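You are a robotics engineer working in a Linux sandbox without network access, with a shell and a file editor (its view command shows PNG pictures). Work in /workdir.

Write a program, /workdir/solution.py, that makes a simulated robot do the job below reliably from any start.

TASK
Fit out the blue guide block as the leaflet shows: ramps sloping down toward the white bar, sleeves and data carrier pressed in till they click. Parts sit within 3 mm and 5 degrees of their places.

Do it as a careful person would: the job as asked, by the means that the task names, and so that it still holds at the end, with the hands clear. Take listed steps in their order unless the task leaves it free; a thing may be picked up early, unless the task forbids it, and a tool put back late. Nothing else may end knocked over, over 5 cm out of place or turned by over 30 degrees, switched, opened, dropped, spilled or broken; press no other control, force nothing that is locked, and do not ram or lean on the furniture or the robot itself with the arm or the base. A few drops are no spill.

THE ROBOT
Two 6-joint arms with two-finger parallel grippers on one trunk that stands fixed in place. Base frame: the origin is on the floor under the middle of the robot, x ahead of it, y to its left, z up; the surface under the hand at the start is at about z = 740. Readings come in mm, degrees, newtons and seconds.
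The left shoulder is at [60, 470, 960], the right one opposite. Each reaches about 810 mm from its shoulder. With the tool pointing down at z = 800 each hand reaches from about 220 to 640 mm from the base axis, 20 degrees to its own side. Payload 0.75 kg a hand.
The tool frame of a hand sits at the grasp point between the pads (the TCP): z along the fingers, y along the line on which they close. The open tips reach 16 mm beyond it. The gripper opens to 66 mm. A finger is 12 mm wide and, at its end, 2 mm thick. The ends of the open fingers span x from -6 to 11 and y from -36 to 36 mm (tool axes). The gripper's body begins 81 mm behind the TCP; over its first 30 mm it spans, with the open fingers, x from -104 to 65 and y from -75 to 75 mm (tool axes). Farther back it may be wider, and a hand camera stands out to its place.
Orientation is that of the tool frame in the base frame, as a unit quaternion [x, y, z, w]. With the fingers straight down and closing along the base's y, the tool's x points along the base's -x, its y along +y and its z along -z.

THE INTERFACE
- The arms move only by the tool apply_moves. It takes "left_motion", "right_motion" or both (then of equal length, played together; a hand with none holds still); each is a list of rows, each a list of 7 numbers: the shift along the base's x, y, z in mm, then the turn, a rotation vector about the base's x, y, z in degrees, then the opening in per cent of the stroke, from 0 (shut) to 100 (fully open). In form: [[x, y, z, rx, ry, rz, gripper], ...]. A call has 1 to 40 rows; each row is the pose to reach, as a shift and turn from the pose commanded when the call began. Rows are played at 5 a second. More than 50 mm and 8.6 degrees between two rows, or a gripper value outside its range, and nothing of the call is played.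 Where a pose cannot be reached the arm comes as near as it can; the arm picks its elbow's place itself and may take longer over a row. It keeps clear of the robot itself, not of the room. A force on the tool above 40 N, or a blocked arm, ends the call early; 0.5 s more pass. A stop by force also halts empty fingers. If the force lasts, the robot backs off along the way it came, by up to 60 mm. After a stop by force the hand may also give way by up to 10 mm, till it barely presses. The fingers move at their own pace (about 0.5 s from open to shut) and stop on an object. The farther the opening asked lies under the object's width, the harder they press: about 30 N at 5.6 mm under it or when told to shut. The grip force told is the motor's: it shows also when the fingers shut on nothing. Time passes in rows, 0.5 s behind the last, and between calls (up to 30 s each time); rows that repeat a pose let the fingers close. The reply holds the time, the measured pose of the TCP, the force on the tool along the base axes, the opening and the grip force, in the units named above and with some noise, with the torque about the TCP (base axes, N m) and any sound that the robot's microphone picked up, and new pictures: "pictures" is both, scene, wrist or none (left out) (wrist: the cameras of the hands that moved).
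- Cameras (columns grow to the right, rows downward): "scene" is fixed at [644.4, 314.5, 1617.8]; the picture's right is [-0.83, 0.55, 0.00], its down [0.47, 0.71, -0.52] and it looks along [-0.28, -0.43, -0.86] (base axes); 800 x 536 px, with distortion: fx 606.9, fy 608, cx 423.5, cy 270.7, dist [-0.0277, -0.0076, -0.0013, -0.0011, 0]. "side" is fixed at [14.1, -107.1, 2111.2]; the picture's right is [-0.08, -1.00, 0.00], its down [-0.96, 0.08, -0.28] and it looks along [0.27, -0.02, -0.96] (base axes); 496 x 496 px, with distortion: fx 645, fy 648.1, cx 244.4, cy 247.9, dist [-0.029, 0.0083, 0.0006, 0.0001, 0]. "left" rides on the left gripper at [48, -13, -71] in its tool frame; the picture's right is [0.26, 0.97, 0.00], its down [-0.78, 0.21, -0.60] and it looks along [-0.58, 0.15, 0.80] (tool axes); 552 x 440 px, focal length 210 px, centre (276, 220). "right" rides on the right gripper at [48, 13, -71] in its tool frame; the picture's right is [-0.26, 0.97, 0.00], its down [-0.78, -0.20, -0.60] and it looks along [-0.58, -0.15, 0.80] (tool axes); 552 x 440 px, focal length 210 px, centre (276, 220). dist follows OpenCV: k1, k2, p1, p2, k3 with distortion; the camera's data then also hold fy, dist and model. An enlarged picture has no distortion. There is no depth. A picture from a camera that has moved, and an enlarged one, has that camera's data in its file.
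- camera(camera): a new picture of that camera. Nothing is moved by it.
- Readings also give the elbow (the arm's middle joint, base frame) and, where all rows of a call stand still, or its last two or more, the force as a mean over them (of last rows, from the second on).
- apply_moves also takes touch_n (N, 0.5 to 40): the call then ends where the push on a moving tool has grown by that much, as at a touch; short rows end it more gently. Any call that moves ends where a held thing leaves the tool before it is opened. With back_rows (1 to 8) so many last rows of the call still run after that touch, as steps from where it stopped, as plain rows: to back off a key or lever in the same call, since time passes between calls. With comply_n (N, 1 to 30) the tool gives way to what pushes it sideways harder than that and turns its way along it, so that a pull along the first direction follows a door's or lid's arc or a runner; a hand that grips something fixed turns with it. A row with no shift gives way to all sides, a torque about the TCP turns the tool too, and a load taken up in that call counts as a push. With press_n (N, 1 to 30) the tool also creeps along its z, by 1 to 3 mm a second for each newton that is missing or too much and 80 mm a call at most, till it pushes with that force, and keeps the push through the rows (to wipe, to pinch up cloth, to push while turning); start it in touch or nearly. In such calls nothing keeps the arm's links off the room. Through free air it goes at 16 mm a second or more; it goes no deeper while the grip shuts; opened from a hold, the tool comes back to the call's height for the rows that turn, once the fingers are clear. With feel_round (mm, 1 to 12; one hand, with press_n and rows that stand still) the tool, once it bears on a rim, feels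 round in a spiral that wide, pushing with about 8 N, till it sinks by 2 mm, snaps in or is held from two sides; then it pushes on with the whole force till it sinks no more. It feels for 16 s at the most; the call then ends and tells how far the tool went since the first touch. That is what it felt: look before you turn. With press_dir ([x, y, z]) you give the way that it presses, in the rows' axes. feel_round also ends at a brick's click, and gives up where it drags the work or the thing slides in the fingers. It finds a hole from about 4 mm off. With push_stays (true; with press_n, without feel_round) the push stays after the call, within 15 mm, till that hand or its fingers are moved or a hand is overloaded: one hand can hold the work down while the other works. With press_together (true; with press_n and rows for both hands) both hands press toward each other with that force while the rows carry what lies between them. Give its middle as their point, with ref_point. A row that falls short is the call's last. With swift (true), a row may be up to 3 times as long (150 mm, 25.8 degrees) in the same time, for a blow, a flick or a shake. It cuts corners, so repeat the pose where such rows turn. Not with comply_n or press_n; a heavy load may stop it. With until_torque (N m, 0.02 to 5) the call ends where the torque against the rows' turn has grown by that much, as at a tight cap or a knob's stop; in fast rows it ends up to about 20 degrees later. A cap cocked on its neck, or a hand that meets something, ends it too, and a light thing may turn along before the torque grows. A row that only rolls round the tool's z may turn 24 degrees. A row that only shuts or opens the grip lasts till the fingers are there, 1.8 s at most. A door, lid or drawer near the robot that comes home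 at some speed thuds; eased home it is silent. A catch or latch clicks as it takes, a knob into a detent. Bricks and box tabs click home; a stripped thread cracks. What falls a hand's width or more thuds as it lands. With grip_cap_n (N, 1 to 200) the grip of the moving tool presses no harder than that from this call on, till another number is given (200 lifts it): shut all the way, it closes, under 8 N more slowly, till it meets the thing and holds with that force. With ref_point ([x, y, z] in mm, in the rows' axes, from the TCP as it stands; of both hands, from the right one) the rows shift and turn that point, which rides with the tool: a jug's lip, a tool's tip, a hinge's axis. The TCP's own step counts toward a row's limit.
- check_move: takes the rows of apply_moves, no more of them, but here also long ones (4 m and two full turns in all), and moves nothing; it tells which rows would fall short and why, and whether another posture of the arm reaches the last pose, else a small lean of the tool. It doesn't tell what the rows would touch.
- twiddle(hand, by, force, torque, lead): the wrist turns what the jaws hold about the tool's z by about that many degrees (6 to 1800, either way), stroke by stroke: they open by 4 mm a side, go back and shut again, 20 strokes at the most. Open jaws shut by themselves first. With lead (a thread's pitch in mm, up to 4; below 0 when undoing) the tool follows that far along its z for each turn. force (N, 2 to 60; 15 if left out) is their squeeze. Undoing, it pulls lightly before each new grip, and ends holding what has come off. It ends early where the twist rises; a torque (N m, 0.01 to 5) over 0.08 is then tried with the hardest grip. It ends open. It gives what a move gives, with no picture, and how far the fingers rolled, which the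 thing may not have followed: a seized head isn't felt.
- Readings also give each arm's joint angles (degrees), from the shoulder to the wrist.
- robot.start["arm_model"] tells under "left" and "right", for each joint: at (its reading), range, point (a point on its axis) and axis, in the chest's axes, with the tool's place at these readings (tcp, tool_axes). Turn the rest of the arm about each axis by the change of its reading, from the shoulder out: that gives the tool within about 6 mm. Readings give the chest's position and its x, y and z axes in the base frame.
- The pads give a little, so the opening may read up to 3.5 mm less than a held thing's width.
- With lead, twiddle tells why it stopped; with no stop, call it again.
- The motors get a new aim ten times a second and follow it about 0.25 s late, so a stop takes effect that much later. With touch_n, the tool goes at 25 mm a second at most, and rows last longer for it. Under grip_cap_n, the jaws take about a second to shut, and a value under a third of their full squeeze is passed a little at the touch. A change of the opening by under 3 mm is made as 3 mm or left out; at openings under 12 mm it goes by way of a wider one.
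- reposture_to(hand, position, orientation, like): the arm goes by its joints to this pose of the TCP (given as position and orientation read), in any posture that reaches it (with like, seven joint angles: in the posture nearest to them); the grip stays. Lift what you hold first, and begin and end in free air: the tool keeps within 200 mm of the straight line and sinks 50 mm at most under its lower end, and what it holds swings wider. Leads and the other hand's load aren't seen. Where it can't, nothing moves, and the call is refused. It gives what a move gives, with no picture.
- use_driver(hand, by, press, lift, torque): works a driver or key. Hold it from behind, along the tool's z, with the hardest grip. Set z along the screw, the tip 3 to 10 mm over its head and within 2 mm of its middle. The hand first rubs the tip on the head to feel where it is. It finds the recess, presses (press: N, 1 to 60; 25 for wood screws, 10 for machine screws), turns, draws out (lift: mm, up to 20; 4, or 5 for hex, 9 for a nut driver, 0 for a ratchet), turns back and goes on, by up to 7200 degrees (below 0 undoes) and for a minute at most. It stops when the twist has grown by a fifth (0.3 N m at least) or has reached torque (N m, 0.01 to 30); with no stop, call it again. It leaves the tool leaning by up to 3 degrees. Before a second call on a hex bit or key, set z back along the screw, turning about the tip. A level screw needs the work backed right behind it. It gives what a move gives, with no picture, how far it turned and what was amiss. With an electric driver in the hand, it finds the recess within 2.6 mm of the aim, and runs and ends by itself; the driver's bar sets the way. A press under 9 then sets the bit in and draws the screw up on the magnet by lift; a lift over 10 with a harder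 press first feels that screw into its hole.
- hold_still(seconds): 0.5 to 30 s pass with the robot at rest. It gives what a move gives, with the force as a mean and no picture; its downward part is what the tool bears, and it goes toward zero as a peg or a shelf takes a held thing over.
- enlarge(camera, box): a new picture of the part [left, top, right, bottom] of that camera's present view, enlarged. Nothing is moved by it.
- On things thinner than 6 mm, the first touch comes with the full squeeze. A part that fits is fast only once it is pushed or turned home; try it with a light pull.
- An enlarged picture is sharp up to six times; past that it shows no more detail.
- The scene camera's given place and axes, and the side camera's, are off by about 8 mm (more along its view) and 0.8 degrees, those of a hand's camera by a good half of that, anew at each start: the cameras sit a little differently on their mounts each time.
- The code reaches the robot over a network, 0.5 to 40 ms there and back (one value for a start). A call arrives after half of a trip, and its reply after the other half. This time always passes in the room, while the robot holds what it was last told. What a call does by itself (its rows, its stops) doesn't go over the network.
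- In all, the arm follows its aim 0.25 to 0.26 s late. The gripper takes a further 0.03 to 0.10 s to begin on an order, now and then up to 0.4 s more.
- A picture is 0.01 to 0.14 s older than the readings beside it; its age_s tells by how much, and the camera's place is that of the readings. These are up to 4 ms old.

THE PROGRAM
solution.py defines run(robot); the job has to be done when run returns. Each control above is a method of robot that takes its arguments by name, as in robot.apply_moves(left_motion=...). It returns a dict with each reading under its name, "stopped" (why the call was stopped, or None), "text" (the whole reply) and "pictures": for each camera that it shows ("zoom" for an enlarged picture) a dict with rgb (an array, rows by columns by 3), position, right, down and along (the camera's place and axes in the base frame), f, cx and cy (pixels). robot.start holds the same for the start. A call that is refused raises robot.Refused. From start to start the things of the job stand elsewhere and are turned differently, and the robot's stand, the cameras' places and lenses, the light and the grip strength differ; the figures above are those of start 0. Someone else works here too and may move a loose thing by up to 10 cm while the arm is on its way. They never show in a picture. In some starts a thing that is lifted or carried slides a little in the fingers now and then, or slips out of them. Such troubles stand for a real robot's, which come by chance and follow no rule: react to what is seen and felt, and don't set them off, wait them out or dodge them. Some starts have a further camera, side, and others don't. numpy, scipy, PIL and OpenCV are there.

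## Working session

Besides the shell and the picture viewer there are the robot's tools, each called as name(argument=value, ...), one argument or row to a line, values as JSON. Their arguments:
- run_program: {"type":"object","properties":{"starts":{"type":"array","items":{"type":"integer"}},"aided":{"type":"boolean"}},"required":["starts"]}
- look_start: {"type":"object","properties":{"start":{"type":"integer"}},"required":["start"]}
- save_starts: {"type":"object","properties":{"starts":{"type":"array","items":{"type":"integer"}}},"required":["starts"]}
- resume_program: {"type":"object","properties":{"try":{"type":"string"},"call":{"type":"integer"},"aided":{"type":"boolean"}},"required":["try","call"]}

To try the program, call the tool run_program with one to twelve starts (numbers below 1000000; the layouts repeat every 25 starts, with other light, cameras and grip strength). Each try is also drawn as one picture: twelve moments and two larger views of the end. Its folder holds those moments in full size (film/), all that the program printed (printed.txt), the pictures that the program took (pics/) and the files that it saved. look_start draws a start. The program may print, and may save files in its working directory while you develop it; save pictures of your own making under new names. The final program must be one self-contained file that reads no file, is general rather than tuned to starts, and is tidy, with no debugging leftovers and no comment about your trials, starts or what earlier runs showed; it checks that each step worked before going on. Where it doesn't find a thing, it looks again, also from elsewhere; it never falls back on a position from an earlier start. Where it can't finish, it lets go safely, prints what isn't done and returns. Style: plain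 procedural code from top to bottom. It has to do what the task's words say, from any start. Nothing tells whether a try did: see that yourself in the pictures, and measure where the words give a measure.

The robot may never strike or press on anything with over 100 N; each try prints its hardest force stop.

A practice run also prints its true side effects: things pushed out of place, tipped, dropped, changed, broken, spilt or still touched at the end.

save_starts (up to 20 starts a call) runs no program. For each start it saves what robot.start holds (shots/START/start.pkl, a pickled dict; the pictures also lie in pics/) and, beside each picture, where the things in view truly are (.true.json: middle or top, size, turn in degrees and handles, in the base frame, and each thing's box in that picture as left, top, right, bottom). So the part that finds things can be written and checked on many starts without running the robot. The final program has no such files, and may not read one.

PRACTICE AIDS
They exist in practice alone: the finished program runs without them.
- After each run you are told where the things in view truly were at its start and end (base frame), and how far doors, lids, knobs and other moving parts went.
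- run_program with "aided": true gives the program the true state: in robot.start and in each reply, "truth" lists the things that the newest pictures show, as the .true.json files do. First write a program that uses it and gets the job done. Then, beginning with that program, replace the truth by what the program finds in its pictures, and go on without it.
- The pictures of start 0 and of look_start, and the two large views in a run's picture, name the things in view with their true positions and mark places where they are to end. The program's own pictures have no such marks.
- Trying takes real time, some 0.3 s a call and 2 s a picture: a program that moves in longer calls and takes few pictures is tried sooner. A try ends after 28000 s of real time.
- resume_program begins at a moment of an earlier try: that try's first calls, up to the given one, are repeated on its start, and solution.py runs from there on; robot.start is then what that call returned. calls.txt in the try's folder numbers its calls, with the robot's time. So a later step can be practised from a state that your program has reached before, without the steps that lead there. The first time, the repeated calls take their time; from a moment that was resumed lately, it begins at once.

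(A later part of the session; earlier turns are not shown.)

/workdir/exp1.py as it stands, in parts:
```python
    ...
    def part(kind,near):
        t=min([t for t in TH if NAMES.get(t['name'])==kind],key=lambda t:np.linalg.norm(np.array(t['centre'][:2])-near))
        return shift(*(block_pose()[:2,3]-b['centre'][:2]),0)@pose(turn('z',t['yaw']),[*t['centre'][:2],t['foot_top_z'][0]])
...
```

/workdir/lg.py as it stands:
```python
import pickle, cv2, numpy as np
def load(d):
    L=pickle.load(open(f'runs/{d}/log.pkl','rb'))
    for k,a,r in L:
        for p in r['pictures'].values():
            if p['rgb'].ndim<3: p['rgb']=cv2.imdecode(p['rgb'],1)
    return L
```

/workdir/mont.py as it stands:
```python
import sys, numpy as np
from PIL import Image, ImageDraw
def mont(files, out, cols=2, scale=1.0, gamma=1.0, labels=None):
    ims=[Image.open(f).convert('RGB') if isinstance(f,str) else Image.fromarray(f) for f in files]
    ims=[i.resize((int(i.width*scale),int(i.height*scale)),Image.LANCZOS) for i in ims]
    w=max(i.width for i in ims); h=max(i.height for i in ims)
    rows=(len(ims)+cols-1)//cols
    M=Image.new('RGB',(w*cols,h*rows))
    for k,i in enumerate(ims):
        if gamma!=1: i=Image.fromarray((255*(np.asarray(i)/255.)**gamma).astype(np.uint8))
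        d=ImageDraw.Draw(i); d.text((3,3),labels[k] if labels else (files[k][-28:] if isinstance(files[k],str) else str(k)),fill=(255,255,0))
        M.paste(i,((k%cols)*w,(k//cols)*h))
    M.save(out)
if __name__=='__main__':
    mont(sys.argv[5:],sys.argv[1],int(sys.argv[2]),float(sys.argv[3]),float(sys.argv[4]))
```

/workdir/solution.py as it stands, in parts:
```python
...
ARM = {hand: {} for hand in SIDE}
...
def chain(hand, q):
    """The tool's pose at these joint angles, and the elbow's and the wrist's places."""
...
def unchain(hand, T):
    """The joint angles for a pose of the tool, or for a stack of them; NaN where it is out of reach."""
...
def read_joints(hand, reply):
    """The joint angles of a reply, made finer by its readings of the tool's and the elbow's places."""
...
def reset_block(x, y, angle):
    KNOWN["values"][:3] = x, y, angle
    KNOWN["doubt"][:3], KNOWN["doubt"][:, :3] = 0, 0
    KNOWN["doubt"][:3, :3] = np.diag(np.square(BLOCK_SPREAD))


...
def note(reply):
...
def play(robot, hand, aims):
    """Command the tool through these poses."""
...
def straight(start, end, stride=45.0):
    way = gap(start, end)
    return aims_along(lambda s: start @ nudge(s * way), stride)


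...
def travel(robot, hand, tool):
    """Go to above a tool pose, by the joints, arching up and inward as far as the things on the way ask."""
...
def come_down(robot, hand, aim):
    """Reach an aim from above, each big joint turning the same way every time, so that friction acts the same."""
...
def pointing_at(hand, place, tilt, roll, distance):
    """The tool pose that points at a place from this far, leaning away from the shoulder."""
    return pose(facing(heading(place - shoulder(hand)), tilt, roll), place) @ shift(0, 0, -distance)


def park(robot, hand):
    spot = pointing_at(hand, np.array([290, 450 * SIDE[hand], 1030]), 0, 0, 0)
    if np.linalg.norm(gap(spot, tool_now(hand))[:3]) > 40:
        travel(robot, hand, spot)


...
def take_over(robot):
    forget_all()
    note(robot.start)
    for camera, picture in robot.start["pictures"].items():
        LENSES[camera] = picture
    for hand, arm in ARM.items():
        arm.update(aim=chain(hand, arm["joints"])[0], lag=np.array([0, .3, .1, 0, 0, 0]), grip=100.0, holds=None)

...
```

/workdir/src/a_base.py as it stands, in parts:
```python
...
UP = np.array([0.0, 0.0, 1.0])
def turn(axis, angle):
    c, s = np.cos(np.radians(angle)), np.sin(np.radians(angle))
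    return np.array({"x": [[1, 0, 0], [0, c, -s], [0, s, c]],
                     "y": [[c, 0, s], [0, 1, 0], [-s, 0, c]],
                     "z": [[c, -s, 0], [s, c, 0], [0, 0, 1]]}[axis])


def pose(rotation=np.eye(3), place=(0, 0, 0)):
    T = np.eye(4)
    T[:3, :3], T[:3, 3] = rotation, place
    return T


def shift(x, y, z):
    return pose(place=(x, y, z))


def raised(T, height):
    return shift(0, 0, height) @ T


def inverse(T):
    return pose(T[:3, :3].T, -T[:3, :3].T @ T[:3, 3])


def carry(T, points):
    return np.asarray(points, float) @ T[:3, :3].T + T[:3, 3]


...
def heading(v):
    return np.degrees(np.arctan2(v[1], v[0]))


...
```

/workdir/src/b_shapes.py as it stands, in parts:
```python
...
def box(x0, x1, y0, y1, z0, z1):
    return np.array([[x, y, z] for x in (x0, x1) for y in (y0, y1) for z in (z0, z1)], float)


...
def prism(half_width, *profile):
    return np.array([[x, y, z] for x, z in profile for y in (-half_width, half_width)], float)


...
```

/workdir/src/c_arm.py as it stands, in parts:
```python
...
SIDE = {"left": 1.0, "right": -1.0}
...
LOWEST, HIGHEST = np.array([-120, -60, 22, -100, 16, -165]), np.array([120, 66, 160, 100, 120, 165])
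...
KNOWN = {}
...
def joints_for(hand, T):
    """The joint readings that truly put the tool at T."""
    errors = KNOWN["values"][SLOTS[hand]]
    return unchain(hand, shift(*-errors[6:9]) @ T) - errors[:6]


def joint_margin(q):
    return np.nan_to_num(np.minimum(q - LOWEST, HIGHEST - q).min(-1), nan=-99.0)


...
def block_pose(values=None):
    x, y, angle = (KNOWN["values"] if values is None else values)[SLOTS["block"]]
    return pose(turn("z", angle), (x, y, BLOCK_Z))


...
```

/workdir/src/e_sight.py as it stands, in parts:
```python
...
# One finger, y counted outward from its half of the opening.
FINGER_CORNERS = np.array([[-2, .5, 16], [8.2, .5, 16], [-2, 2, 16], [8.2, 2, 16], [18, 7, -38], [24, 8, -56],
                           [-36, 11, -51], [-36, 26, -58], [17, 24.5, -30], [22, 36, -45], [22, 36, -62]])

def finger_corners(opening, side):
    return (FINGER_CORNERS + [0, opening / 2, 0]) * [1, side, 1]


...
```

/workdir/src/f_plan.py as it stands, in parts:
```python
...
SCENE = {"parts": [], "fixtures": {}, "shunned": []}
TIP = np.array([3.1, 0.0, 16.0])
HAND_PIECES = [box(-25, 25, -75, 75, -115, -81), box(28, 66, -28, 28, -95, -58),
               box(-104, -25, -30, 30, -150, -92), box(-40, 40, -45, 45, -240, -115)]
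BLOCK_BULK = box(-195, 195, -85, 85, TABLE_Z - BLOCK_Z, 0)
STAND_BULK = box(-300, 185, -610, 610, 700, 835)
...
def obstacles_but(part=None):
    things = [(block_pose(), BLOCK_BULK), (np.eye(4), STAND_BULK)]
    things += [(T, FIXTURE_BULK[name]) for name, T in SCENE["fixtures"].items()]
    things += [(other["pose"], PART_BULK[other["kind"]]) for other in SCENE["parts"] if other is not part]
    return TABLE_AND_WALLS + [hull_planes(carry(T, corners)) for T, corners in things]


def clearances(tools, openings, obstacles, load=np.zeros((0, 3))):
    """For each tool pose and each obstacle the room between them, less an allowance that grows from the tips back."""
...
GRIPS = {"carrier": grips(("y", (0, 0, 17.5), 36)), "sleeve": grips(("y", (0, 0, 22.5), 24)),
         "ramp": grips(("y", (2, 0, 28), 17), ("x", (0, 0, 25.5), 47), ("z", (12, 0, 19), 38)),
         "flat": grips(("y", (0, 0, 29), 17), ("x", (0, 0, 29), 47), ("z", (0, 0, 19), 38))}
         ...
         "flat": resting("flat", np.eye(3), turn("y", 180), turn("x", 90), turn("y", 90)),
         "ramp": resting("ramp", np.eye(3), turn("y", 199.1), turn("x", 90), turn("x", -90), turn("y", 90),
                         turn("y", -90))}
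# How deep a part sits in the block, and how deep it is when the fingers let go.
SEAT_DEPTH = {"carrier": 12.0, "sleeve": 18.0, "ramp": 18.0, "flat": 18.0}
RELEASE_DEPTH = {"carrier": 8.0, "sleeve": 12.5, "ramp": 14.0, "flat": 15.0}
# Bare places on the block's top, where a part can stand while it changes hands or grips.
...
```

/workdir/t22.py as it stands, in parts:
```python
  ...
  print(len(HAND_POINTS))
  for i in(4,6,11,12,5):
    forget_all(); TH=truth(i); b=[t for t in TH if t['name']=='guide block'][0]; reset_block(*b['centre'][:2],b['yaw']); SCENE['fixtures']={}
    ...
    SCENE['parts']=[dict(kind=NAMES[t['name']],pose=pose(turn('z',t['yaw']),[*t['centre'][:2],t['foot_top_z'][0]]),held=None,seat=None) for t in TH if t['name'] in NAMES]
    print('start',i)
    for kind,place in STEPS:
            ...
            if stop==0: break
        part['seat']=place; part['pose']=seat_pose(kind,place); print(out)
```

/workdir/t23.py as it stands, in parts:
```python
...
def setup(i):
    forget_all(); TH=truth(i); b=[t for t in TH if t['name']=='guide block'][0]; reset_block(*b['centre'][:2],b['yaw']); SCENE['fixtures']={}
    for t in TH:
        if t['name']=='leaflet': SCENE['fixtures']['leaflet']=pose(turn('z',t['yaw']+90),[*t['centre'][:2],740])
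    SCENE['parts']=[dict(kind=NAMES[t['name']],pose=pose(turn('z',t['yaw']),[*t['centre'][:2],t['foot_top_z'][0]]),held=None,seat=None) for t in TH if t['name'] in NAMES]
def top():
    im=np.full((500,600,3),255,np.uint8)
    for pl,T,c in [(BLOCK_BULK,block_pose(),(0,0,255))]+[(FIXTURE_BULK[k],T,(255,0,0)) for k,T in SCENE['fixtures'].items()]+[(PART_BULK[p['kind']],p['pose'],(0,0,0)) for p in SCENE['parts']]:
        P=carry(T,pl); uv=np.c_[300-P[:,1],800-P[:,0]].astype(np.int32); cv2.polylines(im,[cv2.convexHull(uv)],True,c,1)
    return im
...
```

```bash
cd /workdir && export OMP_NUM_THREADS=1 && python - <<'E'
import re
s=open('src/e_sight.py').read()
a=s.index('FINGER_CORNERS = '); b=s.index('def finger_corners')
s=s[:a]+'''FINGER_CORNERS = np.array([[-2, .5, 16], [8.2, .5, 16], [-2, 2, 16], [8.2, 2, 16], [-26, 7, -48], [27, 7, -48],
                           [-8, 13, -10], [12, 13, -10], [-24, 27, -45], [25, 27, -45], [-22, 8, -71], [22, 8, -71],
                           [-22, 27, -71], [22, 27, -71]])


'''+s[b:]
open('src/e_sight.py','w').write(s)
s=open('src/f_plan.py').read()
a=s.index('HAND_PIECES = '); b=s.index('BLOCK_BULK')
s=s[:a]+'''HAND_PIECES = [box(-26, 28, -76, 76, -98, -75), box(38, 66, -24, 24, -92, -67),
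               prism(28, (-100, -92), (-114, -113), (-100, -137), (-30, -128), (-30, -115)), box(-38, 30, -30, 30, -240, -98)]
'''+s[b:]
s=s.replace('("y", (2, 0, 28), 17), ("x", (0, 0, 25.5), 47)','("y", (4, 0, 27), 17), ("x", (0, 0, 22.5), 47)').replace('turn("y", 199.1)','turn("y", 207)')
s=s.replace('"ramp": 18.0, "flat": 18.0}\nREL','"ramp": 20.0, "flat": 20.0}\nREL')
open('src/f_plan.py','w').write(s)
s=open('t22.py').read()
s=s.replace('for i in(4,6,11,12,5):','for i in range(13):').replace("print('start',i)","print('start',i); bad=0").replace("; print(out)","\n        if 'NONE' in out or out.count('|')>1 or float(out.split(' c')[-1].split()[0])>3: print(out)")
open('t22.py','w').write(s)
E
time python t22.py
```

```text
227
start 0
flat    [348. 136.] | left c2.5 t8 w47 ->2 0.7s | right c0.3 t8 w47 ->0 0.9s 
sleeve  [ 555. -237.] | right c3.5 t8 w24 ->1 0.2s | left c1.3 t8 w24 ->0 0.2s 
start 1
ramp    [626. 171.] | left c4.2 t23 w47 ->2 0.5s | right c0.1 t0 w17 ->0 0.6s 
flat    [382. 134.] | left c2.3 t8 w47 ->3 0.9s | right c0.1 t0 w17 ->0 0.9s 
flat    [457. 306.] | left c2.1 t0 w17 ->3 1.0s | right c0.1 t0 w17 ->0 0.9s 
start 2
ramp    [401. 217.] | left c4.4 t8 w47 ->8 0.3s | right c2.3 t23 w17 ->0 0.4s 
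flat    [564. 272.] | left c3.5 t8 w17 ->2 0.8s | right c1.3 t15 w47 ->0 0.8s 
flat    [502. 333.] | left c3.5 t8 w17 ->2 0.8s | right c1.3 t15 w47 ->0 0.8s 
sleeve  [ 659. -336.] | right c5.5 t23 w24 ->1 0.1s | left c2.1 t23 w24 ->0 0.1s 
start 3
flat    [471. 227.] | left c2.6 t15 w17 ->66 0.6s | right c0.1 t0 w17 ->0 0.6s 
flat    [531. 295.] | left c2.6 t15 w47 ->65 0.6s | right c0.1 t0 w17 ->0 0.5s 
sleeve  [ 559. -127.] NONE
sleeve  [ 609. -255.] | right c4.0 t15 w24 ->7 0.1s | left c1.3 t15 w24 ->0 0.2s 
start 4
flat    [556. 111.] | left c3.3 t15 w47 ->3 0.7s | right c0.1 t0 w47 ->0 0.6s 
flat    [549. 204.] | left c2.3 t8 w47 ->3 0.6s | right c0.1 t0 w47 ->0 0.8s 
start 5
flat    [431. 167.] | left c2.2 t0 w17 ->4 0.9s | right c0.2 t8 w17 ->0 0.6s 
flat    [386. 254.] | left c2.2 t0 w17 ->4 0.8s | right c0.2 t8 w17 ->0 0.6s 
sleeve  [ 394. -402.] | right c2.7 t8 w24 ->1 0.2s | left c0.6 t0 w24 ->0 0.2s 
sleeve  [ 696. -367.] | right c3.2 t23 w24 ->0 0.2s 
start 6
ramp    [574. 152.] | left c4.4 t30 w17 ->0 0.3s 
ramp    [332. 146.] | left c5.9 t15 w47 ->8 0.4s | right c3.3 t30 w17 ->0 0.3s 
flat    [658. 101.] NONE
flat    [309. 206.] | left c4.3 t30 w17 ->63 0.5s | right c0.1 t0 w17 ->0 0.5s 
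sleeve  [ 336. -293.] | right c3.5 t30 w24 ->0 0.1s 
sleeve  [ 603. -441.] | right c6.3 t8 w24 ->7 0.1s | left c4.2 t30 w24 ->0 0.1s 
start 7
flat    [356. 326.] | left c2.6 t15 w47 ->69 0.7s | right c0.1 t0 w17 ->0 0.7s 
flat    [542. 325.] | left c2.6 t15 w17 ->62 0.8s | right c0.1 t0 w17 ->0 0.6s 
sleeve  [ 276. -188.] | right c3.2 t0 w24 ->7 0.2s | left c1.2 t8 w24 ->0 0.1s 
sleeve  [ 622. -224.] | right c4.6 t15 w24 ->7 0.1s | left c1.3 t15 w24 ->0 0.2s 
start 8
ramp    [598. 115.] | left c4.8 t23 w47 ->72 0.4s | right c0.4 t8 w17 ->0 0.4s 
flat    [376. 247.] | left c2.1 t0 w17 ->3 0.5s | right c0.1 t0 w17 ->0 0.6s 
flat    [294. 310.] | left c2.2 t8 w47 ->3 0.6s | right c0.1 t0 w17 ->0 0.5s 
sleeve  [594.  50.] | left c5.0 t30 w24 ->0 0.2s 
sleeve  [ 576. -303.] | right c2.7 t8 w24 ->1 0.2s | left c0.5 t0 w24 ->0 0.2s 
start 9
carrier [615. -85.] NONE
flat    [407. 258.] | left c2.2 t0 w17 ->4 0.7s | right c0.2 t8 w17 ->0 0.7s 
flat    [698. 240.] | left c5.9 t30 w47 ->64 0.8s | right c0.1 t0 w17 ->0 0.7s 
sleeve  [ 423. -347.] | right c2.7 t8 w24 ->1 0.2s | left c0.5 t0 w24 ->0 0.3s 
sleeve  [ 734. -280.] | right c6.4 t38 w24 ->0 0.2s 
start 10
ramp    [427. 208.] | left c2.3 t0 w17 ->64 0.6s | right c0.3 t0 w17 ->0 0.6s 
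ramp    [500. 265.] | left c2.3 t0 w17 ->60 0.6s | right c0.3 t0 w17 ->0 0.6s 
flat    [642.  87.] NONE
sleeve  [ 284. -322.] | right c2.7 t8 w24 ->6 0.2s | left c0.5 t0 w24 ->0 0.2s 
start 11
ramp    [418. 185.] | left c2.4 t0 w17 ->8 0.4s | right c0.3 t8 w17 ->0 0.6s 
flat    [547.  35.] NONE
flat    [307. 127.] | left c2.2 t0 w47 ->3 0.8s | right c0.2 t8 w47 ->0 0.8s 
start 12
ramp    [459. 151.] | left c2.2 t0 w17 ->7 0.5s | right c0.2 t0 w17 ->0 0.5s 
flat    [535.  19.] NONE
flat    [561. 124.] | left c3.4 t15 w47 ->3 0.9s | right c0.1 t0 w17 ->0 0.8s 
real	1m3.964s
user	1m2.529s
sys	0m1.408s
```

```bash
cd /workdir && export OMP_NUM_THREADS=1 && cat > t28.py <<'E'
from t23 import *
cases=((3,(559,-127)),(6,(658,101)),(9,(615,-85)),(10,(642,87)),(11,(547,35)),(12,(535,19)))
ims=[]
for i,xy in cases:
    setup(i); ims.append(top()[50:,:]); part=min(SCENE['parts'],key=lambda p:np.linalg.norm(p['pose'][:2,3]-xy)); ob=obstacles_but(part); kind=part['kind']
    print('start',i,kind,(inverse(block_pose())@part['pose'])[:2,3],'yaw',heading(part['pose'][:,0]).round())
    mid=carry(part['pose'],(0,0,{'sleeve':22.5,'carrier':17.5,'flat':29}[kind])); w={'sleeve':24,'carrier':36,'flat':17}[kind]
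    G=[(a,t,p) for a in range(0,360,10) for t in range(-70,71,5) for p in range(-40,41,5)]
    tools=np.array([pose(turn('z',a)@turn('x',p)@turn('y',180+t),mid)@shift(*(5*UP-TIP)) for a,t,p in G]); G=np.array(G)
    for h in SIDE:
        m=joint_margin(joints_for(h,tools)); m2=joint_margin(joints_for(h,raised(tools,40))); ok=m>0
        if not ok.any(): continue
        r=np.full(len(G),-99.); r[ok]=clearances(tools[ok],w+12,ob).min(1); ok&=r>0
        for phi in range(0,41,5):
            s=np.flatnonzero(ok&(abs(G[:,2])==phi))
            if len(s):
                k=s[np.argmax(np.minimum(r[s],m[s]))]; mis=(G[s,0]-heading(part['pose'][:,0])+90)%180-90
                print('  ',h,'phi',phi,'n',len(s),'best',G[k],'room',r[k].round(1),'m',m[k].round(),m2[k].round(),'mismatch',np.unique(mis.round()).astype(int) if kind=='flat' else '')
                if len(s)>25: break
mont(ims,'my/a.png',3,.8)
E
python t28.py
```

```text
start 3 sleeve [ 69. 119.] yaw 15.0
   right phi 0 n 1 best [ 0 -5  0] room 0.8 m 0.0 3.0 mismatch 
   right phi 5 n 2 best [ 0 -5  5] room 0.8 m 4.0 7.0 mismatch 
   right phi 10 n 2 best [ 0  0 10] room 3.5 m 2.0 5.0 mismatch 
   right phi 15 n 3 best [ 0  0 15] room 1.5 m 5.0 8.0 mismatch 
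   right phi 20 n 3 best [180  -5 -20] room 6.0 m 3.0 7.0 mismatch 
   right phi 30 n 1 best [170 -15 -30] room 3.4 m 1.0 5.0 mismatch 
start 6 flat [-229.52  117.86] yaw -151.0
   left phi 0 n 9 best [130  45   0] room 7.4 m 4.0 9.0 mismatch [-89 -79]
   left phi 5 n 19 best [130  45  -5] room 5.4 m 5.0 9.0 mismatch [-89 -79 -69 -59]
   left phi 10 n 22 best [140  45  10] room 4.2 m 5.0 9.0 mismatch [-89 -79 -69 -59 -49  81]
   left phi 15 n 19 best [140  45  15] room 9.3 m 3.0 8.0 mismatch [-89 -79 -69 -59 -49  81]
   left phi 20 n 18 best [330 -45 -20] room 3.7 m 5.0 9.0 mismatch [-69 -59 -49 -39  71  81]
   left phi 25 n 12 best [150  45  25] room 7.0 m 4.0 9.0 mismatch [-69 -59 -49 -39  71]
   left phi 30 n 25 best [160  40  30] room 13.6 m 5.0 2.0 mismatch [-59 -49 -39 -29 -19  51  61  71]
   left phi 35 n 43 best [160  40  35] room 12.7 m 4.0 9.0 mismatch [-59 -49 -39 -29 -19  -9   1  11  21  31  41  51  61]
start 9 carrier [ 70.79 187.15] yaw -45.0
start 10 flat [  56.63 -276.07] yaw -165.0
   left phi 0 n 45 best [130  45   0] room 20.9 m 6.0 11.0 mismatch [-75 -65 -55 -45 -35 -25 -15]
start 11 flat [-155.  137.] yaw 41.0
   left phi 0 n 11 best [90 45  0] room 5.9 m 4.0 8.0 mismatch [49]
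   left phi 5 n 37 best [100  35   5] room 2.4 m 4.0 8.0 mismatch [39 49 59]
start 12 flat [-169.73  131.98] yaw 20.0
   left phi 5 n 4 best [90 50  5] room 3.4 m 1.0 6.0 mismatch [60 70]
   left phi 10 n 7 best [ 80  50 -10] room 2.9 m 3.0 7.0 mismatch [-30  60  80]
   left phi 15 n 13 best [280 -50 -15] room 2.2 m 2.0 7.0 mismatch [-90 -40 -30 -20  50  60  80]
   left phi 20 n 20 best [180  10  20] room 4.3 m 5.0 8.0 mismatch [-90 -40 -30 -20  20  30  40  50]
   left phi 25 n 34 best [  0 -10 -25] room 8.7 m 6.0 10.0 mismatch [-90 -80 -50 -40 -30 -20 -10   0  10  20  30  40  50]
   right phi 35 n 1 best [170   0 -35] room 2.5 m 1.0 5.0 mismatch [-30]
```

View /workdir/my/a.png

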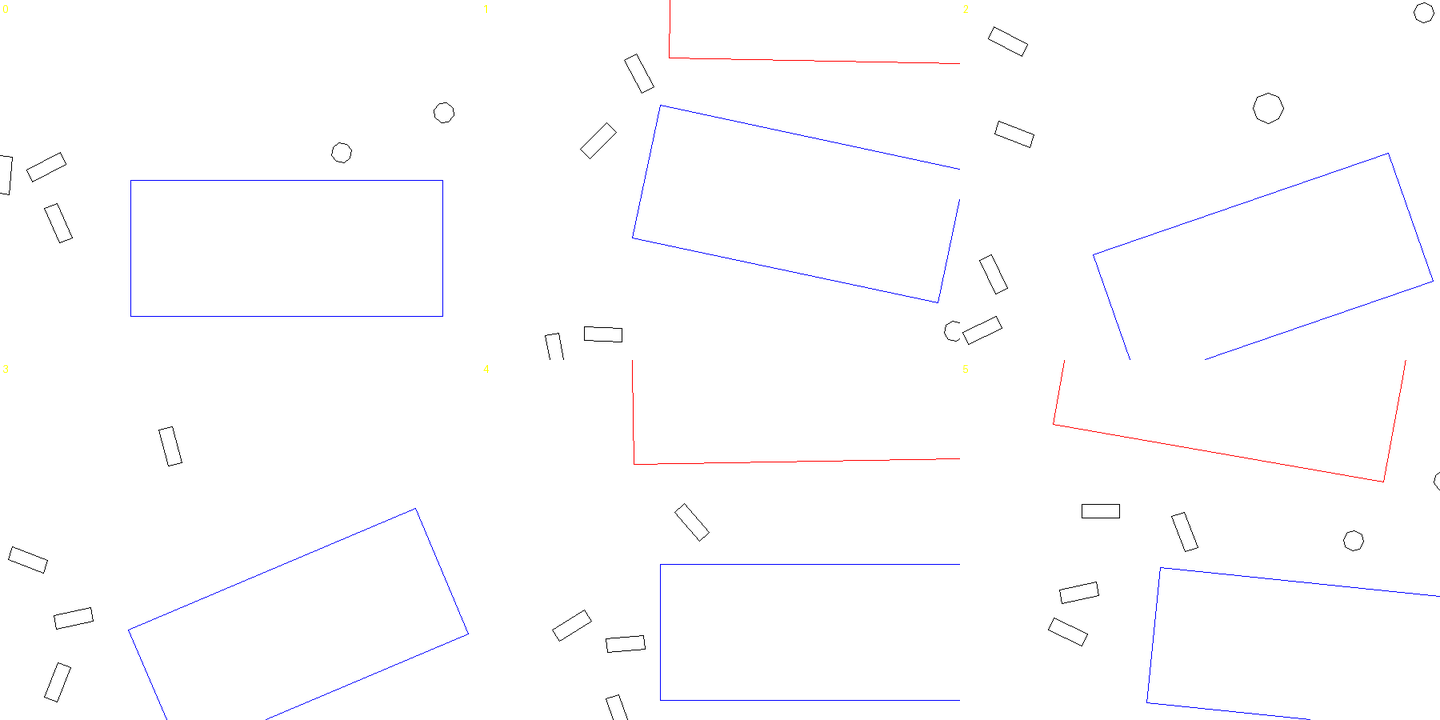

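```bash
cd /workdir && export OMP_NUM_THREADS=1 && cat > t28.py <<'E'
from t23 import *
HIGHEST[1]=70; LOWEST[2]=16
cases=((3,(559,-127)),(6,(658,101)),(9,(615,-85)),(10,(642,87)),(11,(547,35)),(12,(535,19)))
for i,xy in cases:
  for dx,dy in((0,0),(-20,0),(-40,0),(-30,30),(-30,-30),(-80,0)):
    setup(i); KNOWN['values'][:2]+=dx,dy; part=min(SCENE['parts'],key=lambda p:np.linalg.norm(p['pose'][:2,3]-xy)); ob=obstacles_but(part); kind=part['kind']
    mid=carry(part['pose'],(0,0,{'sleeve':22.5,'carrier':17.5,'flat':29}[kind])); w={'sleeve':24,'carrier':36,'flat':17}[kind]
    yaw=heading(part['pose'][:,0])
    G=[(a,t,p) for a in range(0,360,5) for t in range(-60,61,5) for p in range(-20,21,10)]
    tools=np.array([pose(turn('z',a+yaw)@turn('x',p)@turn('y',180+t),mid)@shift(*(5*UP-TIP)) for a,t,p in G]); G=np.array(G)
    mis=abs((G[:,0]+90)%180-90); W=np.where((mis>60)&(kind=='flat'),47,w); mis=np.where(mis>60,(90-mis)*3,mis)*(kind=='flat')
    out=f'{i} {kind} {dx} {dy}: '
    R=np.full(len(G),-99.)
    for h in SIDE:
        m=joint_margin(joints_for(h,tools)); ok=m>3
        if ok.any(): R[ok]=np.maximum(R[ok],clearances(tools[ok],W[ok]+12,ob).min(1))
    for mm,phi in((0,0),(15,0),(30,0),(45,0),(15,10),(30,10),(30,20)):
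        s=(mis<=mm)&(abs(G[:,2])<=phi); k=np.flatnonzero(s)[R[s].argmax()]; out+=f' m{mm}p{phi}:{R[k]:4.0f}(t{abs(G[k,1])})'
    print(out)
E
python t28.py
```

```text
3 sleeve 0 0:  m0p0:   1(t5) m15p0:   1(t5) m30p0:   1(t5) m45p0:   1(t5) m15p10:   5(t0) m30p10:   5(t0) m30p20:   6(t5)
3 sleeve -20 0:  m0p0:  15(t5) m15p0:  15(t5) m30p0:  15(t5) m45p0:  15(t5) m15p10:  15(t5) m30p10:  15(t5) m30p20:  15(t5)
3 sleeve -40 0:  m0p0:  16(t5) m15p0:  16(t5) m30p0:  16(t5) m45p0:  16(t5) m15p10:  16(t5) m30p10:  16(t5) m30p20:  16(t5)
3 sleeve -30 30:  m0p0:  16(t5) m15p0:  16(t5) m30p0:  16(t5) m45p0:  16(t5) m15p10:  16(t5) m30p10:  16(t5) m30p20:  16(t5)
3 sleeve -30 -30:  m0p0:  16(t5) m15p0:  16(t5) m30p0:  16(t5) m45p0:  16(t5) m15p10:  16(t5) m30p10:  16(t5) m30p20:  16(t5)
3 sleeve -80 0:  m0p0:  16(t5) m15p0:  16(t5) m30p0:  16(t5) m45p0:  16(t5) m15p10:  16(t5) m30p10:  16(t5) m30p20:  16(t5)
6 flat 0 0:  m0p0:   8(t45) m15p0:   8(t45) m30p0:   8(t45) m45p0:   8(t45) m15p10:   8(t45) m30p10:   8(t45) m30p20:   8(t45)
6 flat -20 0:  m0p0:  10(t45) m15p0:  10(t45) m30p0:  10(t45) m45p0:  10(t45) m15p10:  10(t45) m30p10:  13(t45) m30p20:  13(t45)
6 flat -40 0:  m0p0:  10(t45) m15p0:  10(t40) m30p0:  12(t35) m45p0:  12(t35) m15p10:  10(t40) m30p10:  13(t45) m30p20:  13(t45)
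6 flat -30 30:  m0p0:   0(t55) m15p0:   0(t55) m30p0:   0(t55) m45p0:   0(t55) m15p10:   2(t55) m30p10:   2(t55) m30p20:   2(t55)
6 flat -30 -30:  m0p0:  10(t45) m15p0:  10(t40) m30p0:  15(t35) m45p0:  16(t35) m15p10:  10(t40) m30p10:  15(t35) m30p20:  15(t35)
6 flat -80 0:  m0p0:  10(t45) m15p0:  10(t40) m30p0:  15(t35) m45p0:  16(t35) m15p10:  10(t40) m30p10:  15(t35) m30p20:  15(t35)
9 carrier 0 0:  m0p0:  -2(t30) m15p0:  -2(t30) m30p0:  -2(t30) m45p0:  -2(t30) m15p10:  -2(t30) m30p10:  -2(t30) m30p20:  -2(t20)
9 carrier -20 0:  m0p0:  10(t25) m15p0:  10(t25) m30p0:  10(t25) m45p0:  10(t25) m15p10:  10(t25) m30p10:  10(t25) m30p20:  10(t25)
9 carrier -40 0:  m0p0:  10(t25) m15p0:  10(t25) m30p0:  10(t25) m45p0:  10(t25) m15p10:  10(t25) m30p10:  10(t25) m30p20:  10(t25)
9 carrier -30 30:  m0p0:  10(t25) m15p0:  10(t25) m30p0:  10(t25) m45p0:  10(t25) m15p10:  10(t25) m30p10:  10(t25) m30p20:  10(t25)
9 carrier -30 -30:  m0p0:  10(t25) m15p0:  10(t25) m30p0:  10(t25) m45p0:  10(t25) m15p10:  10(t25) m30p10:  10(t25) m30p20:  10(t25)
9 carrier -80 0:  m0p0:  10(t25) m15p0:  10(t25) m30p0:  10(t25) m45p0:  10(t25) m15p10:  10(t25) m30p10:  10(t25) m30p20:  10(t25)
10 flat 0 0:  m0p0: -99(t60) m15p0:  21(t50) m30p0:  21(t35) m45p0:  21(t35) m15p10:  21(t50) m30p10:  21(t35) m30p20:  21(t35)
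10 flat -20 0:  m0p0: -99(t60) m15p0:  21(t50) m30p0:  21(t35) m45p0:  21(t35) m15p10:  21(t50) m30p10:  21(t35) m30p20:  21(t35)
10 flat -40 0:  m0p0: -99(t60) m15p0:  21(t50) m30p0:  21(t35) m45p0:  21(t35) m15p10:  21(t50) m30p10:  21(t35) m30p20:  21(t35)
10 flat -30 30:  m0p0: -99(t60) m15p0:  21(t50) m30p0:  21(t35) m45p0:  21(t35) m15p10:  21(t50) m30p10:  21(t35) m30p20:  21(t35)
10 flat -30 -30:  m0p0: -99(t60) m15p0:  21(t50) m30p0:  21(t35) m45p0:  21(t35) m15p10:  21(t50) m30p10:  21(t35) m30p20:  21(t35)
10 flat -80 0:  m0p0: -99(t60) m15p0:  21(t50) m30p0:  21(t35) m45p0:  21(t35) m15p10:  21(t50) m30p10:  21(t35) m30p20:  21(t35)
11 flat 0 0:  m0p0: -15(t20) m15p0: -15(t20) m30p0: -14(t40) m45p0:   9(t55) m15p10:  -6(t20) m30p10:   4(t35) m30p20:   6(t0)
11 flat -20 0:  m0p0:  -1(t20) m15p0:  -1(t20) m30p0:  -1(t20) m45p0:  21(t35) m15p10:   6(t20) m30p10:  13(t30) m30p20:  18(t0)
11 flat -40 0:  m0p0:  11(t20) m15p0:  11(t20) m30p0:  11(t20) m45p0:  21(t35) m15p10:  16(t20) m30p10:  16(t20) m30p20:  18(t0)
11 flat -30 30:  m0p0:   2(t20) m15p0:   7(t20) m30p0:   9(t20) m45p0:   9(t20) m15p10:  13(t20) m30p10:  13(t25) m30p20:  18(t0)
11 flat -30 -30:  m0p0:   9(t20) m15p0:   9(t20) m30p0:   9(t20) m45p0:  21(t35) m15p10:  16(t20) m30p10:  19(t25) m30p20:  19(t25)
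11 flat -80 0:  m0p0:  22(t20) m15p0:  22(t20) m30p0:  22(t20) m45p0:  22(t20) m15p10:  22(t20) m30p10:  22(t20) m30p20:  22(t20)
12 flat 0 0:  m0p0: -15(t20) m15p0: -14(t25) m30p0:  -6(t20) m45p0:  -6(t20) m15p10:  -5(t15) m30p10:   1(t15) m30p20:   9(t10)
12 flat -20 0:  m0p0:  -5(t20) m15p0:  -2(t25) m30p0:  -1(t25) m45p0:   1(t25) m15p10:   4(t15) m30p10:  14(t15) m30p20:  17(t10)
12 flat -40 0:  m0p0:  11(t20) m15p0:  11(t20) m30p0:  11(t20) m45p0:  14(t30) m15p10:  16(t25) m30p10:  16(t25) m30p20:  18(t0)
12 flat -30 30:  m0p0:   8(t20) m15p0:   8(t20) m30p0:   8(t20) m45p0:   8(t20) m15p10:  12(t30) m30p10:  12(t30) m30p20:  18(t0)
12 flat -30 -30:  m0p0:   8(t35) m15p0:  10(t45) m30p0:  10(t35) m45p0:  12(t30) m15p10:  15(t30) m30p10:  15(t30) m30p20:  18(t0)
12 flat -80 0:  m0p0:  22(t20) m15p0:  22(t20) m30p0:  22(t20) m45p0:  22(t20) m15p10:  22(t20) m30p10:  22(t20) m30p20:  22(t20)
```

```bash
cd /workdir && cat > exp3.py <<'E'
def main(robot):
    take_over(robot); reset_block(478,-102,-89); HIGHEST[1]=70; LOWEST[2]=16
    rng=np.random.default_rng(1)
    park(robot,'right'); h='left'; arm=ARM[h]
    print('lag before',arm['joints']-unchain(h,arm['aim']))
    T=pointing_at(h,np.array([360,100,1000.]),0,0,0)
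    note(robot.reposture_to(hand=h,position=T[:3,3].tolist(),orientation=Rotation.from_matrix(T[:3,:3]).as_quat().tolist())); arm['aim']=T
    print('lag after',arm['joints']-unchain(h,T))
    G=(.6,.3,.12,.04,.015,.005,.002,0)
    V={'sway':((0,4.5,1.2),G),'none':((0,4.5,1.2),G),'one':((.7,4.5,1.2),G),'big':((1.2,4.5,2.5),G),
       'slow':((1.2,4.5,2.5),(.7,.5,.35,.25,.17,.12,.08,.05,.03,.02,.01,0)),'lin':((1.2,4.5,2.5),(.7,.4,.3,.2,.15,.1,.05,0))}
    for name,X,tilt,roll in(('A',(430,60,875),0,40),('B',(520,-10,885),25,150),('D',(700,270,815),35,0)):
        T=pointing_at(h,np.array(X,float),tilt,roll,0); travel(robot,h,T); print(name,unchain(h,T))
        for v,(up,E) in V.items():
            res=[];lags=[]
            for k in range(7):
                aim=shift(*rng.uniform(-1.5,1.5,3))@T; q=unchain(h,aim)
                if v=='sway': come_down(robot,h,aim)
                else:
                    run=chain(h,q-np.r_[up,0,0,0])[2]-chain(h,q)[2]
                    play(robot,h,straight(arm['aim'],shift(*run)@aim)+[shift(*run)@aim]+[shift(*(run*s))@aim for s in E])
                res.append(turn('z',-q[0])@(chain(h,arm['joints'])[0][:3,3]-aim[:3,3])); lags.append(arm['joints']-q)
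            res=np.array(res)[1:]; lags=np.array(lags)[1:]
            print(f'  {v:5}',res.mean(0),res.std(0),lags.mean(0),lags.std(0))
        print('  force',arm['force'])
E
cat src/[a-y]_*.py devlib.py exp3.py > solution.py
```

```text
(no output)
```

run_program(
  starts=[2],
)

```text
start 2: the program ran to its end; ended at 377 s after 134 calls; force stops 0; side effects: none; picture: runs/012_start2/film.png
truly, at the start (base frame, mm): guide block middle [478.0, -102.0, 782.0], turned -89.0 degrees; ramp shoe middle [579.0, 141.0, 759.0], turned -9.0 degrees; ramp shoe middle [401.0, 217.0, 759.0], turned -57.0 degrees; flat shoe middle [564.0, 272.0, 759.0], turned -42.0 degrees; flat shoe middle [502.0, 333.0, 759.0], turned 156.0 degrees; bolt sleeve middle [659.0, -336.0, 753.0], turned 65.0 degrees; bolt sleeve middle [587.0, -370.0, 753.0], turned 177.0 degrees; bolt sleeve middle [366.0, -336.0, 753.0], turned -148.0 degrees; bolt sleeve middle [566.0, -468.0, 753.0], turned 99.0 degrees; data carrier middle [303.0, -322.0, 751.0], turned -18.0 degrees
truly, at the end (base frame, mm): guide block middle [478.0, -102.0, 782.0], turned -89.0 degrees; ramp shoe middle [579.0, 141.0, 759.0], turned -9.0 degrees; ramp shoe middle [401.0, 217.0, 759.0], turned -57.0 degrees; flat shoe middle [564.0, 272.0, 759.0], turned -42.0 degrees; flat shoe middle [502.0, 333.0, 759.0], turned 156.0 degrees; bolt sleeve middle [659.0, -336.0, 753.0], turned 65.0 degrees; bolt sleeve middle [587.0, -370.0, 753.0], turned 177.0 degrees; bolt sleeve middle [366.0, -336.0, 753.0], turned -148.0 degrees; bolt sleeve middle [566.0, -468.0, 753.0], turned 99.0 degrees; data carrier middle [303.0, -322.0, 751.0], turned -18.0 degrees; two-way radio middle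 [830.0, 410.0, 832.0], turned -80.0 degrees; leaflet middle [779.0, -59.0, 873.0], turned -84.0 degrees
lag before [-0.01  0.01  0.   -0.01 -0.04 -0.  ]
lag after [-0.24  0.6  -0.65  0.2   0.75 -0.32]
A [-47.94  45.85  54.04   0.    80.11  40.  ]
  sway  [-2.52  0.4  -5.92] [0.45 0.5  0.92] [0.02 0.53 0.16 0.07 0.28 0.01] [0.05 0.1  0.07 0.05 0.08 0.05]
  none  [-1.85  0.01 -4.82] [0.52 0.38 0.99] [-0.04  0.52 -0.03  0.12  0.34 -0.05] [0.06 0.11 0.14 0.08 0.05 0.09]
  one   [-2.11 -0.95 -4.75] [0.98 0.33 1.41] [-0.13  0.44  0.1   0.07  0.29 -0.27] [0.05 0.12 0.19 0.06 0.1  0.04]
  big   [-1.86 -1.37 -4.53] [0.23 0.41 0.66] [-0.17  0.45  0.05  0.08  0.28 -0.33] [0.06 0.08 0.1  0.07 0.09 0.06]
  slow  [-1.59 -1.5  -4.38] [0.47 0.43 0.63] [-0.19  0.49 -0.06  0.1   0.32 -0.35] [0.05 0.12 0.18 0.06 0.1  0.04]
  lin   [-2.01 -1.72 -3.94] [0.74 0.21 0.72] [-0.21  0.37  0.07  0.08  0.32 -0.36] [0.02 0.05 0.13 0.07 0.12 0.03]
  force [ 4.3 -5.5  4.9]
B [-46.22  55.43  37.47  -0.    62.1  150.  ]
  sway  [-3.    0.6  -9.25] [0.85 0.83 1.82] [ 0.04  0.5   0.47  0.05  0.21 -0.09] [0.07 0.09 0.25 0.06 0.12 0.05]
  none  [-1.77 -0.01 -7.71] [0.89 0.64 1.57] [-0.01  0.65 -0.04  0.03  0.32 -0.09] [0.06 0.23 0.41 0.05 0.13 0.06]
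  one   [-2.5  -0.99 -8.07] [0.72 0.62 1.08] [-0.12  0.52  0.25  0.12  0.3  -0.31] [0.06 0.22 0.45 0.05 0.23 0.05]
  big   [-2.13 -1.   -7.7 ] [0.36 0.16 1.53] [-0.12  0.53  0.18  0.14  0.24 -0.31] [0.02 0.14 0.21 0.06 0.11 0.05]
  slow  [-2.56 -0.66 -8.87] [0.94 0.3  2.36] [-0.09  0.59  0.24  0.13  0.28 -0.26] [0.03 0.11 0.25 0.03 0.1  0.04]
  lin   [-1.94 -0.94 -6.9 ] [0.61 0.42 1.08] [-0.14  0.56 -0.01  0.22  0.38 -0.32] [0.05 0.1  0.19 0.06 0.06 0.07]
  force [ 2.3 -2.6  4.4]
D [-17.35  53.76  57.9   -0.    33.34   0.  ]
  sway  [-2.58  0.33 -6.93] [0.64 0.61 1.26] [ 0.08  0.54 -0.05 -0.28  0.5   0.49] [0.06 0.08 0.09 0.06 0.08 0.12]
  none  [-2.58 -0.25 -8.08] [0.76 0.36 1.06] [ 0.02  0.68 -0.12 -0.24  0.48  0.39] [0.04 0.05 0.21 0.05 0.1  0.09]
  one   [-2.98 -1.12 -8.03] [1.12 0.69 1.94] [-0.06  0.62 -0.05 -0.21  0.55  0.28] [0.07 0.07 0.23 0.09 0.07 0.11]
  big   [-1.83 -1.31 -6.49] [0.5  0.28 0.86] [-0.08  0.63 -0.28 -0.18  0.54  0.25] [0.03 0.09 0.18 0.03 0.12 0.04]
  slow  [-2.06 -1.33 -7.17] [0.45 0.3  1.14] [-0.09  0.68 -0.27 -0.16  0.55  0.25] [0.03 0.1  0.12 0.05 0.09 0.06]
  lin   [-1.53 -1.27 -5.63] [0.33 0.47 0.58] [-0.08  0.57 -0.31 -0.18  0.54  0.23] [0.05 0.1  0.18 0.07 0.13 0.07]
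  force [ 6.1 -2.8  4.9]
calls 135 pics 1 cpu 1 clock 376.9
```

```bash
cd /workdir && export OMP_NUM_THREADS=1 && cat > t29.py <<'E'
from dv import *
from scipy.spatial.transform import Rotation as Ro
L=load('012_start2'); h='left'; A=None; t=0
for i,(k,kw,r) in enumerate(L):
    if k=='reposture_to': A=pose(Ro.from_quat(kw['orientation']).as_matrix(),kw['position'])
    if k=='apply_moves' and 'left_motion' in kw:
        w=np.array(kw['left_motion'])[-1]; A=pose(Ro.from_rotvec(w[3:6],degrees=True).as_matrix()@A[:3,:3],A[:3,3]+w[:3]); q=read_joints(h,r)
        if 26<=i<=47: print(i,len(kw['left_motion']),round(r['clock']-t,2),unchain(h,A)[:3],q[:3],q-unchain(h,A),r['left_joint angles'])
    t=r.get('clock',t)
E
python t29.py; grep -n "def come_down\|def settle\|def approach" -A14 runs/008_start2/solution.py | head -60
```

```text
26 11 2.8 [-47.97  45.57  54.39] [-48.25  46.08  54.47] [-0.28  0.51  0.07  0.19  0.28 -0.4 ] [48.2, 46.0, 0.0, 54.5, -0.1, 80.3, -39.6]
27 11 2.8 [-47.9   46.32  53.17] [-48.    46.81  53.24] [-0.09  0.49  0.07  0.02  0.27 -0.25] [48.0, 46.8, 0.0, 53.2, -0.1, 80.8, -39.8]
28 11 2.7 [-47.86  46.1   53.52] [-48.01  46.4   53.67] [-0.15  0.3   0.14  0.02  0.22 -0.3 ] [48.0, 46.5, 0.0, 53.6, -0.1, 80.7, -39.8]
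29 11 2.8 [-48.01  45.43  54.59] [-48.16  45.87  54.76] [-0.15  0.44  0.17  0.1   0.17 -0.34] [48.2, 45.9, 0.0, 54.7, -0.1, 80.3, -39.6]
30 11 2.7 [-47.78  45.77  54.1 ] [-47.9   46.17  54.07] [-0.12  0.4  -0.02  0.01  0.26 -0.27] [48.0, 46.2, 0.0, 54.0, -0.1, 80.5, -39.9]
31 11 2.8 [-47.94  45.59  54.69] [-48.16  46.11  54.55] [-0.22  0.52 -0.14  0.12  0.46 -0.41] [48.2, 46.1, 0.0, 54.7, -0.1, 80.1, -39.6]
32 15 3.5 [-47.95  46.25  53.1 ] [-48.11  46.72  53.08] [-0.16  0.47 -0.02  0.05  0.29 -0.31] [48.1, 46.7, 0.0, 53.1, -0.1, 80.9, -39.7]
33 15 3.6 [-48.04  45.77  54.3 ] [-48.31  46.39  54.14] [-0.27  0.62 -0.16  0.1   0.36 -0.42] [48.3, 46.4, 0.0, 54.1, -0.1, 80.3, -39.5]
34 15 3.5 [-47.96  46.16  53.52] [-48.13  46.6   53.62] [-0.17  0.43  0.1   0.1   0.11 -0.31] [48.1, 46.6, 0.0, 53.6, -0.1, 80.4, -39.7]
35 15 3.6 [-48.1   45.73  54.3 ] [-48.21  46.16  54.23] [-0.11  0.42 -0.07  0.05  0.35 -0.33] [48.3, 46.2, 0.0, 54.3, -0.1, 80.3, -39.5]
36 15 3.5 [-48.    45.57  54.63] [-48.17  46.14  54.58] [-0.17  0.56 -0.05  0.11  0.35 -0.35] [48.2, 46.1, 0.0, 54.7, -0.1, 80.1, -39.6]
37 15 3.6 [-47.85  45.89  54.01] [-48.09  46.18  54.18] [-0.24  0.29  0.17  0.21  0.33 -0.33] [48.0, 46.1, 0.0, 54.2, -0.1, 80.5, -39.8]
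38 15 3.5 [-47.82  45.93  53.72] [-48.01  46.54  53.34] [-0.19  0.61 -0.38  0.02  0.43 -0.33] [48.1, 46.5, 0.0, 53.4, -0.1, 80.8, -39.8]
39 11 2.8 [-47.96  45.78  54.35] [-48.18  46.13  54.35] [-0.22  0.35 -0.    0.12  0.32 -0.39] [48.2, 46.1, 0.0, 54.3, -0.1, 80.2, -39.6]
40 11 2.7 [-47.87  46.31  53.32] [-48.12  46.65  53.33] [-0.25  0.34  0.01  0.15  0.22 -0.39] [48.1, 46.7, 0.0, 53.3, -0.1, 80.6, -39.7]
41 11 2.8 [-48.08  45.72  54.12] [-48.3   46.03  54.39] [-0.22  0.3   0.26  0.07  0.21 -0.37] [48.3, 46.0, 0.0, 54.4, -0.1, 80.3, -39.5]
42 11 2.8 [-47.97  46.2   53.46] [-48.17  46.62  53.64] [-0.2   0.42  0.19  0.03  0.54 -0.38] [48.2, 46.7, 0.0, 53.6, -0.1, 80.9, -39.6]
43 11 2.7 [-47.92  45.71  54.33] [-48.12  46.12  54.44] [-0.2   0.4   0.11  0.18  0.34 -0.35] [48.1, 46.1, 0.0, 54.4, -0.1, 80.3, -39.7]
44 11 2.8 [-47.84  45.66  54.27] [-48.02  46.08  54.22] [-0.17  0.42 -0.05  0.01  0.26 -0.31] [48.1, 46.1, 0.0, 54.2, -0.1, 80.4, -39.8]
45 11 2.7 [-47.98  45.82  54.17] [-48.17  46.16  54.08] [-0.2   0.34 -0.08  0.01  0.37 -0.37] [48.2, 46.2, 0.0, 54.1, -0.1, 80.4, -39.6]
46 3 1.2 [-47.98  44.55  49.57] [-48.15  46.14  50.77] [-0.17  1.59  1.21  0.06 -0.33 -0.29] [48.2, 46.1, 0.0, 50.8, -0.1, 85.5, -39.7]
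47 16 3.7 [-46.26  54.68  35.56] [-46.44  55.05  36.73] [-0.18  0.38  1.17  0.28  0.2  -0.5 ] [46.4, 55.0, 0.0, 36.8, -0.3, 64.0, -149.5]
```

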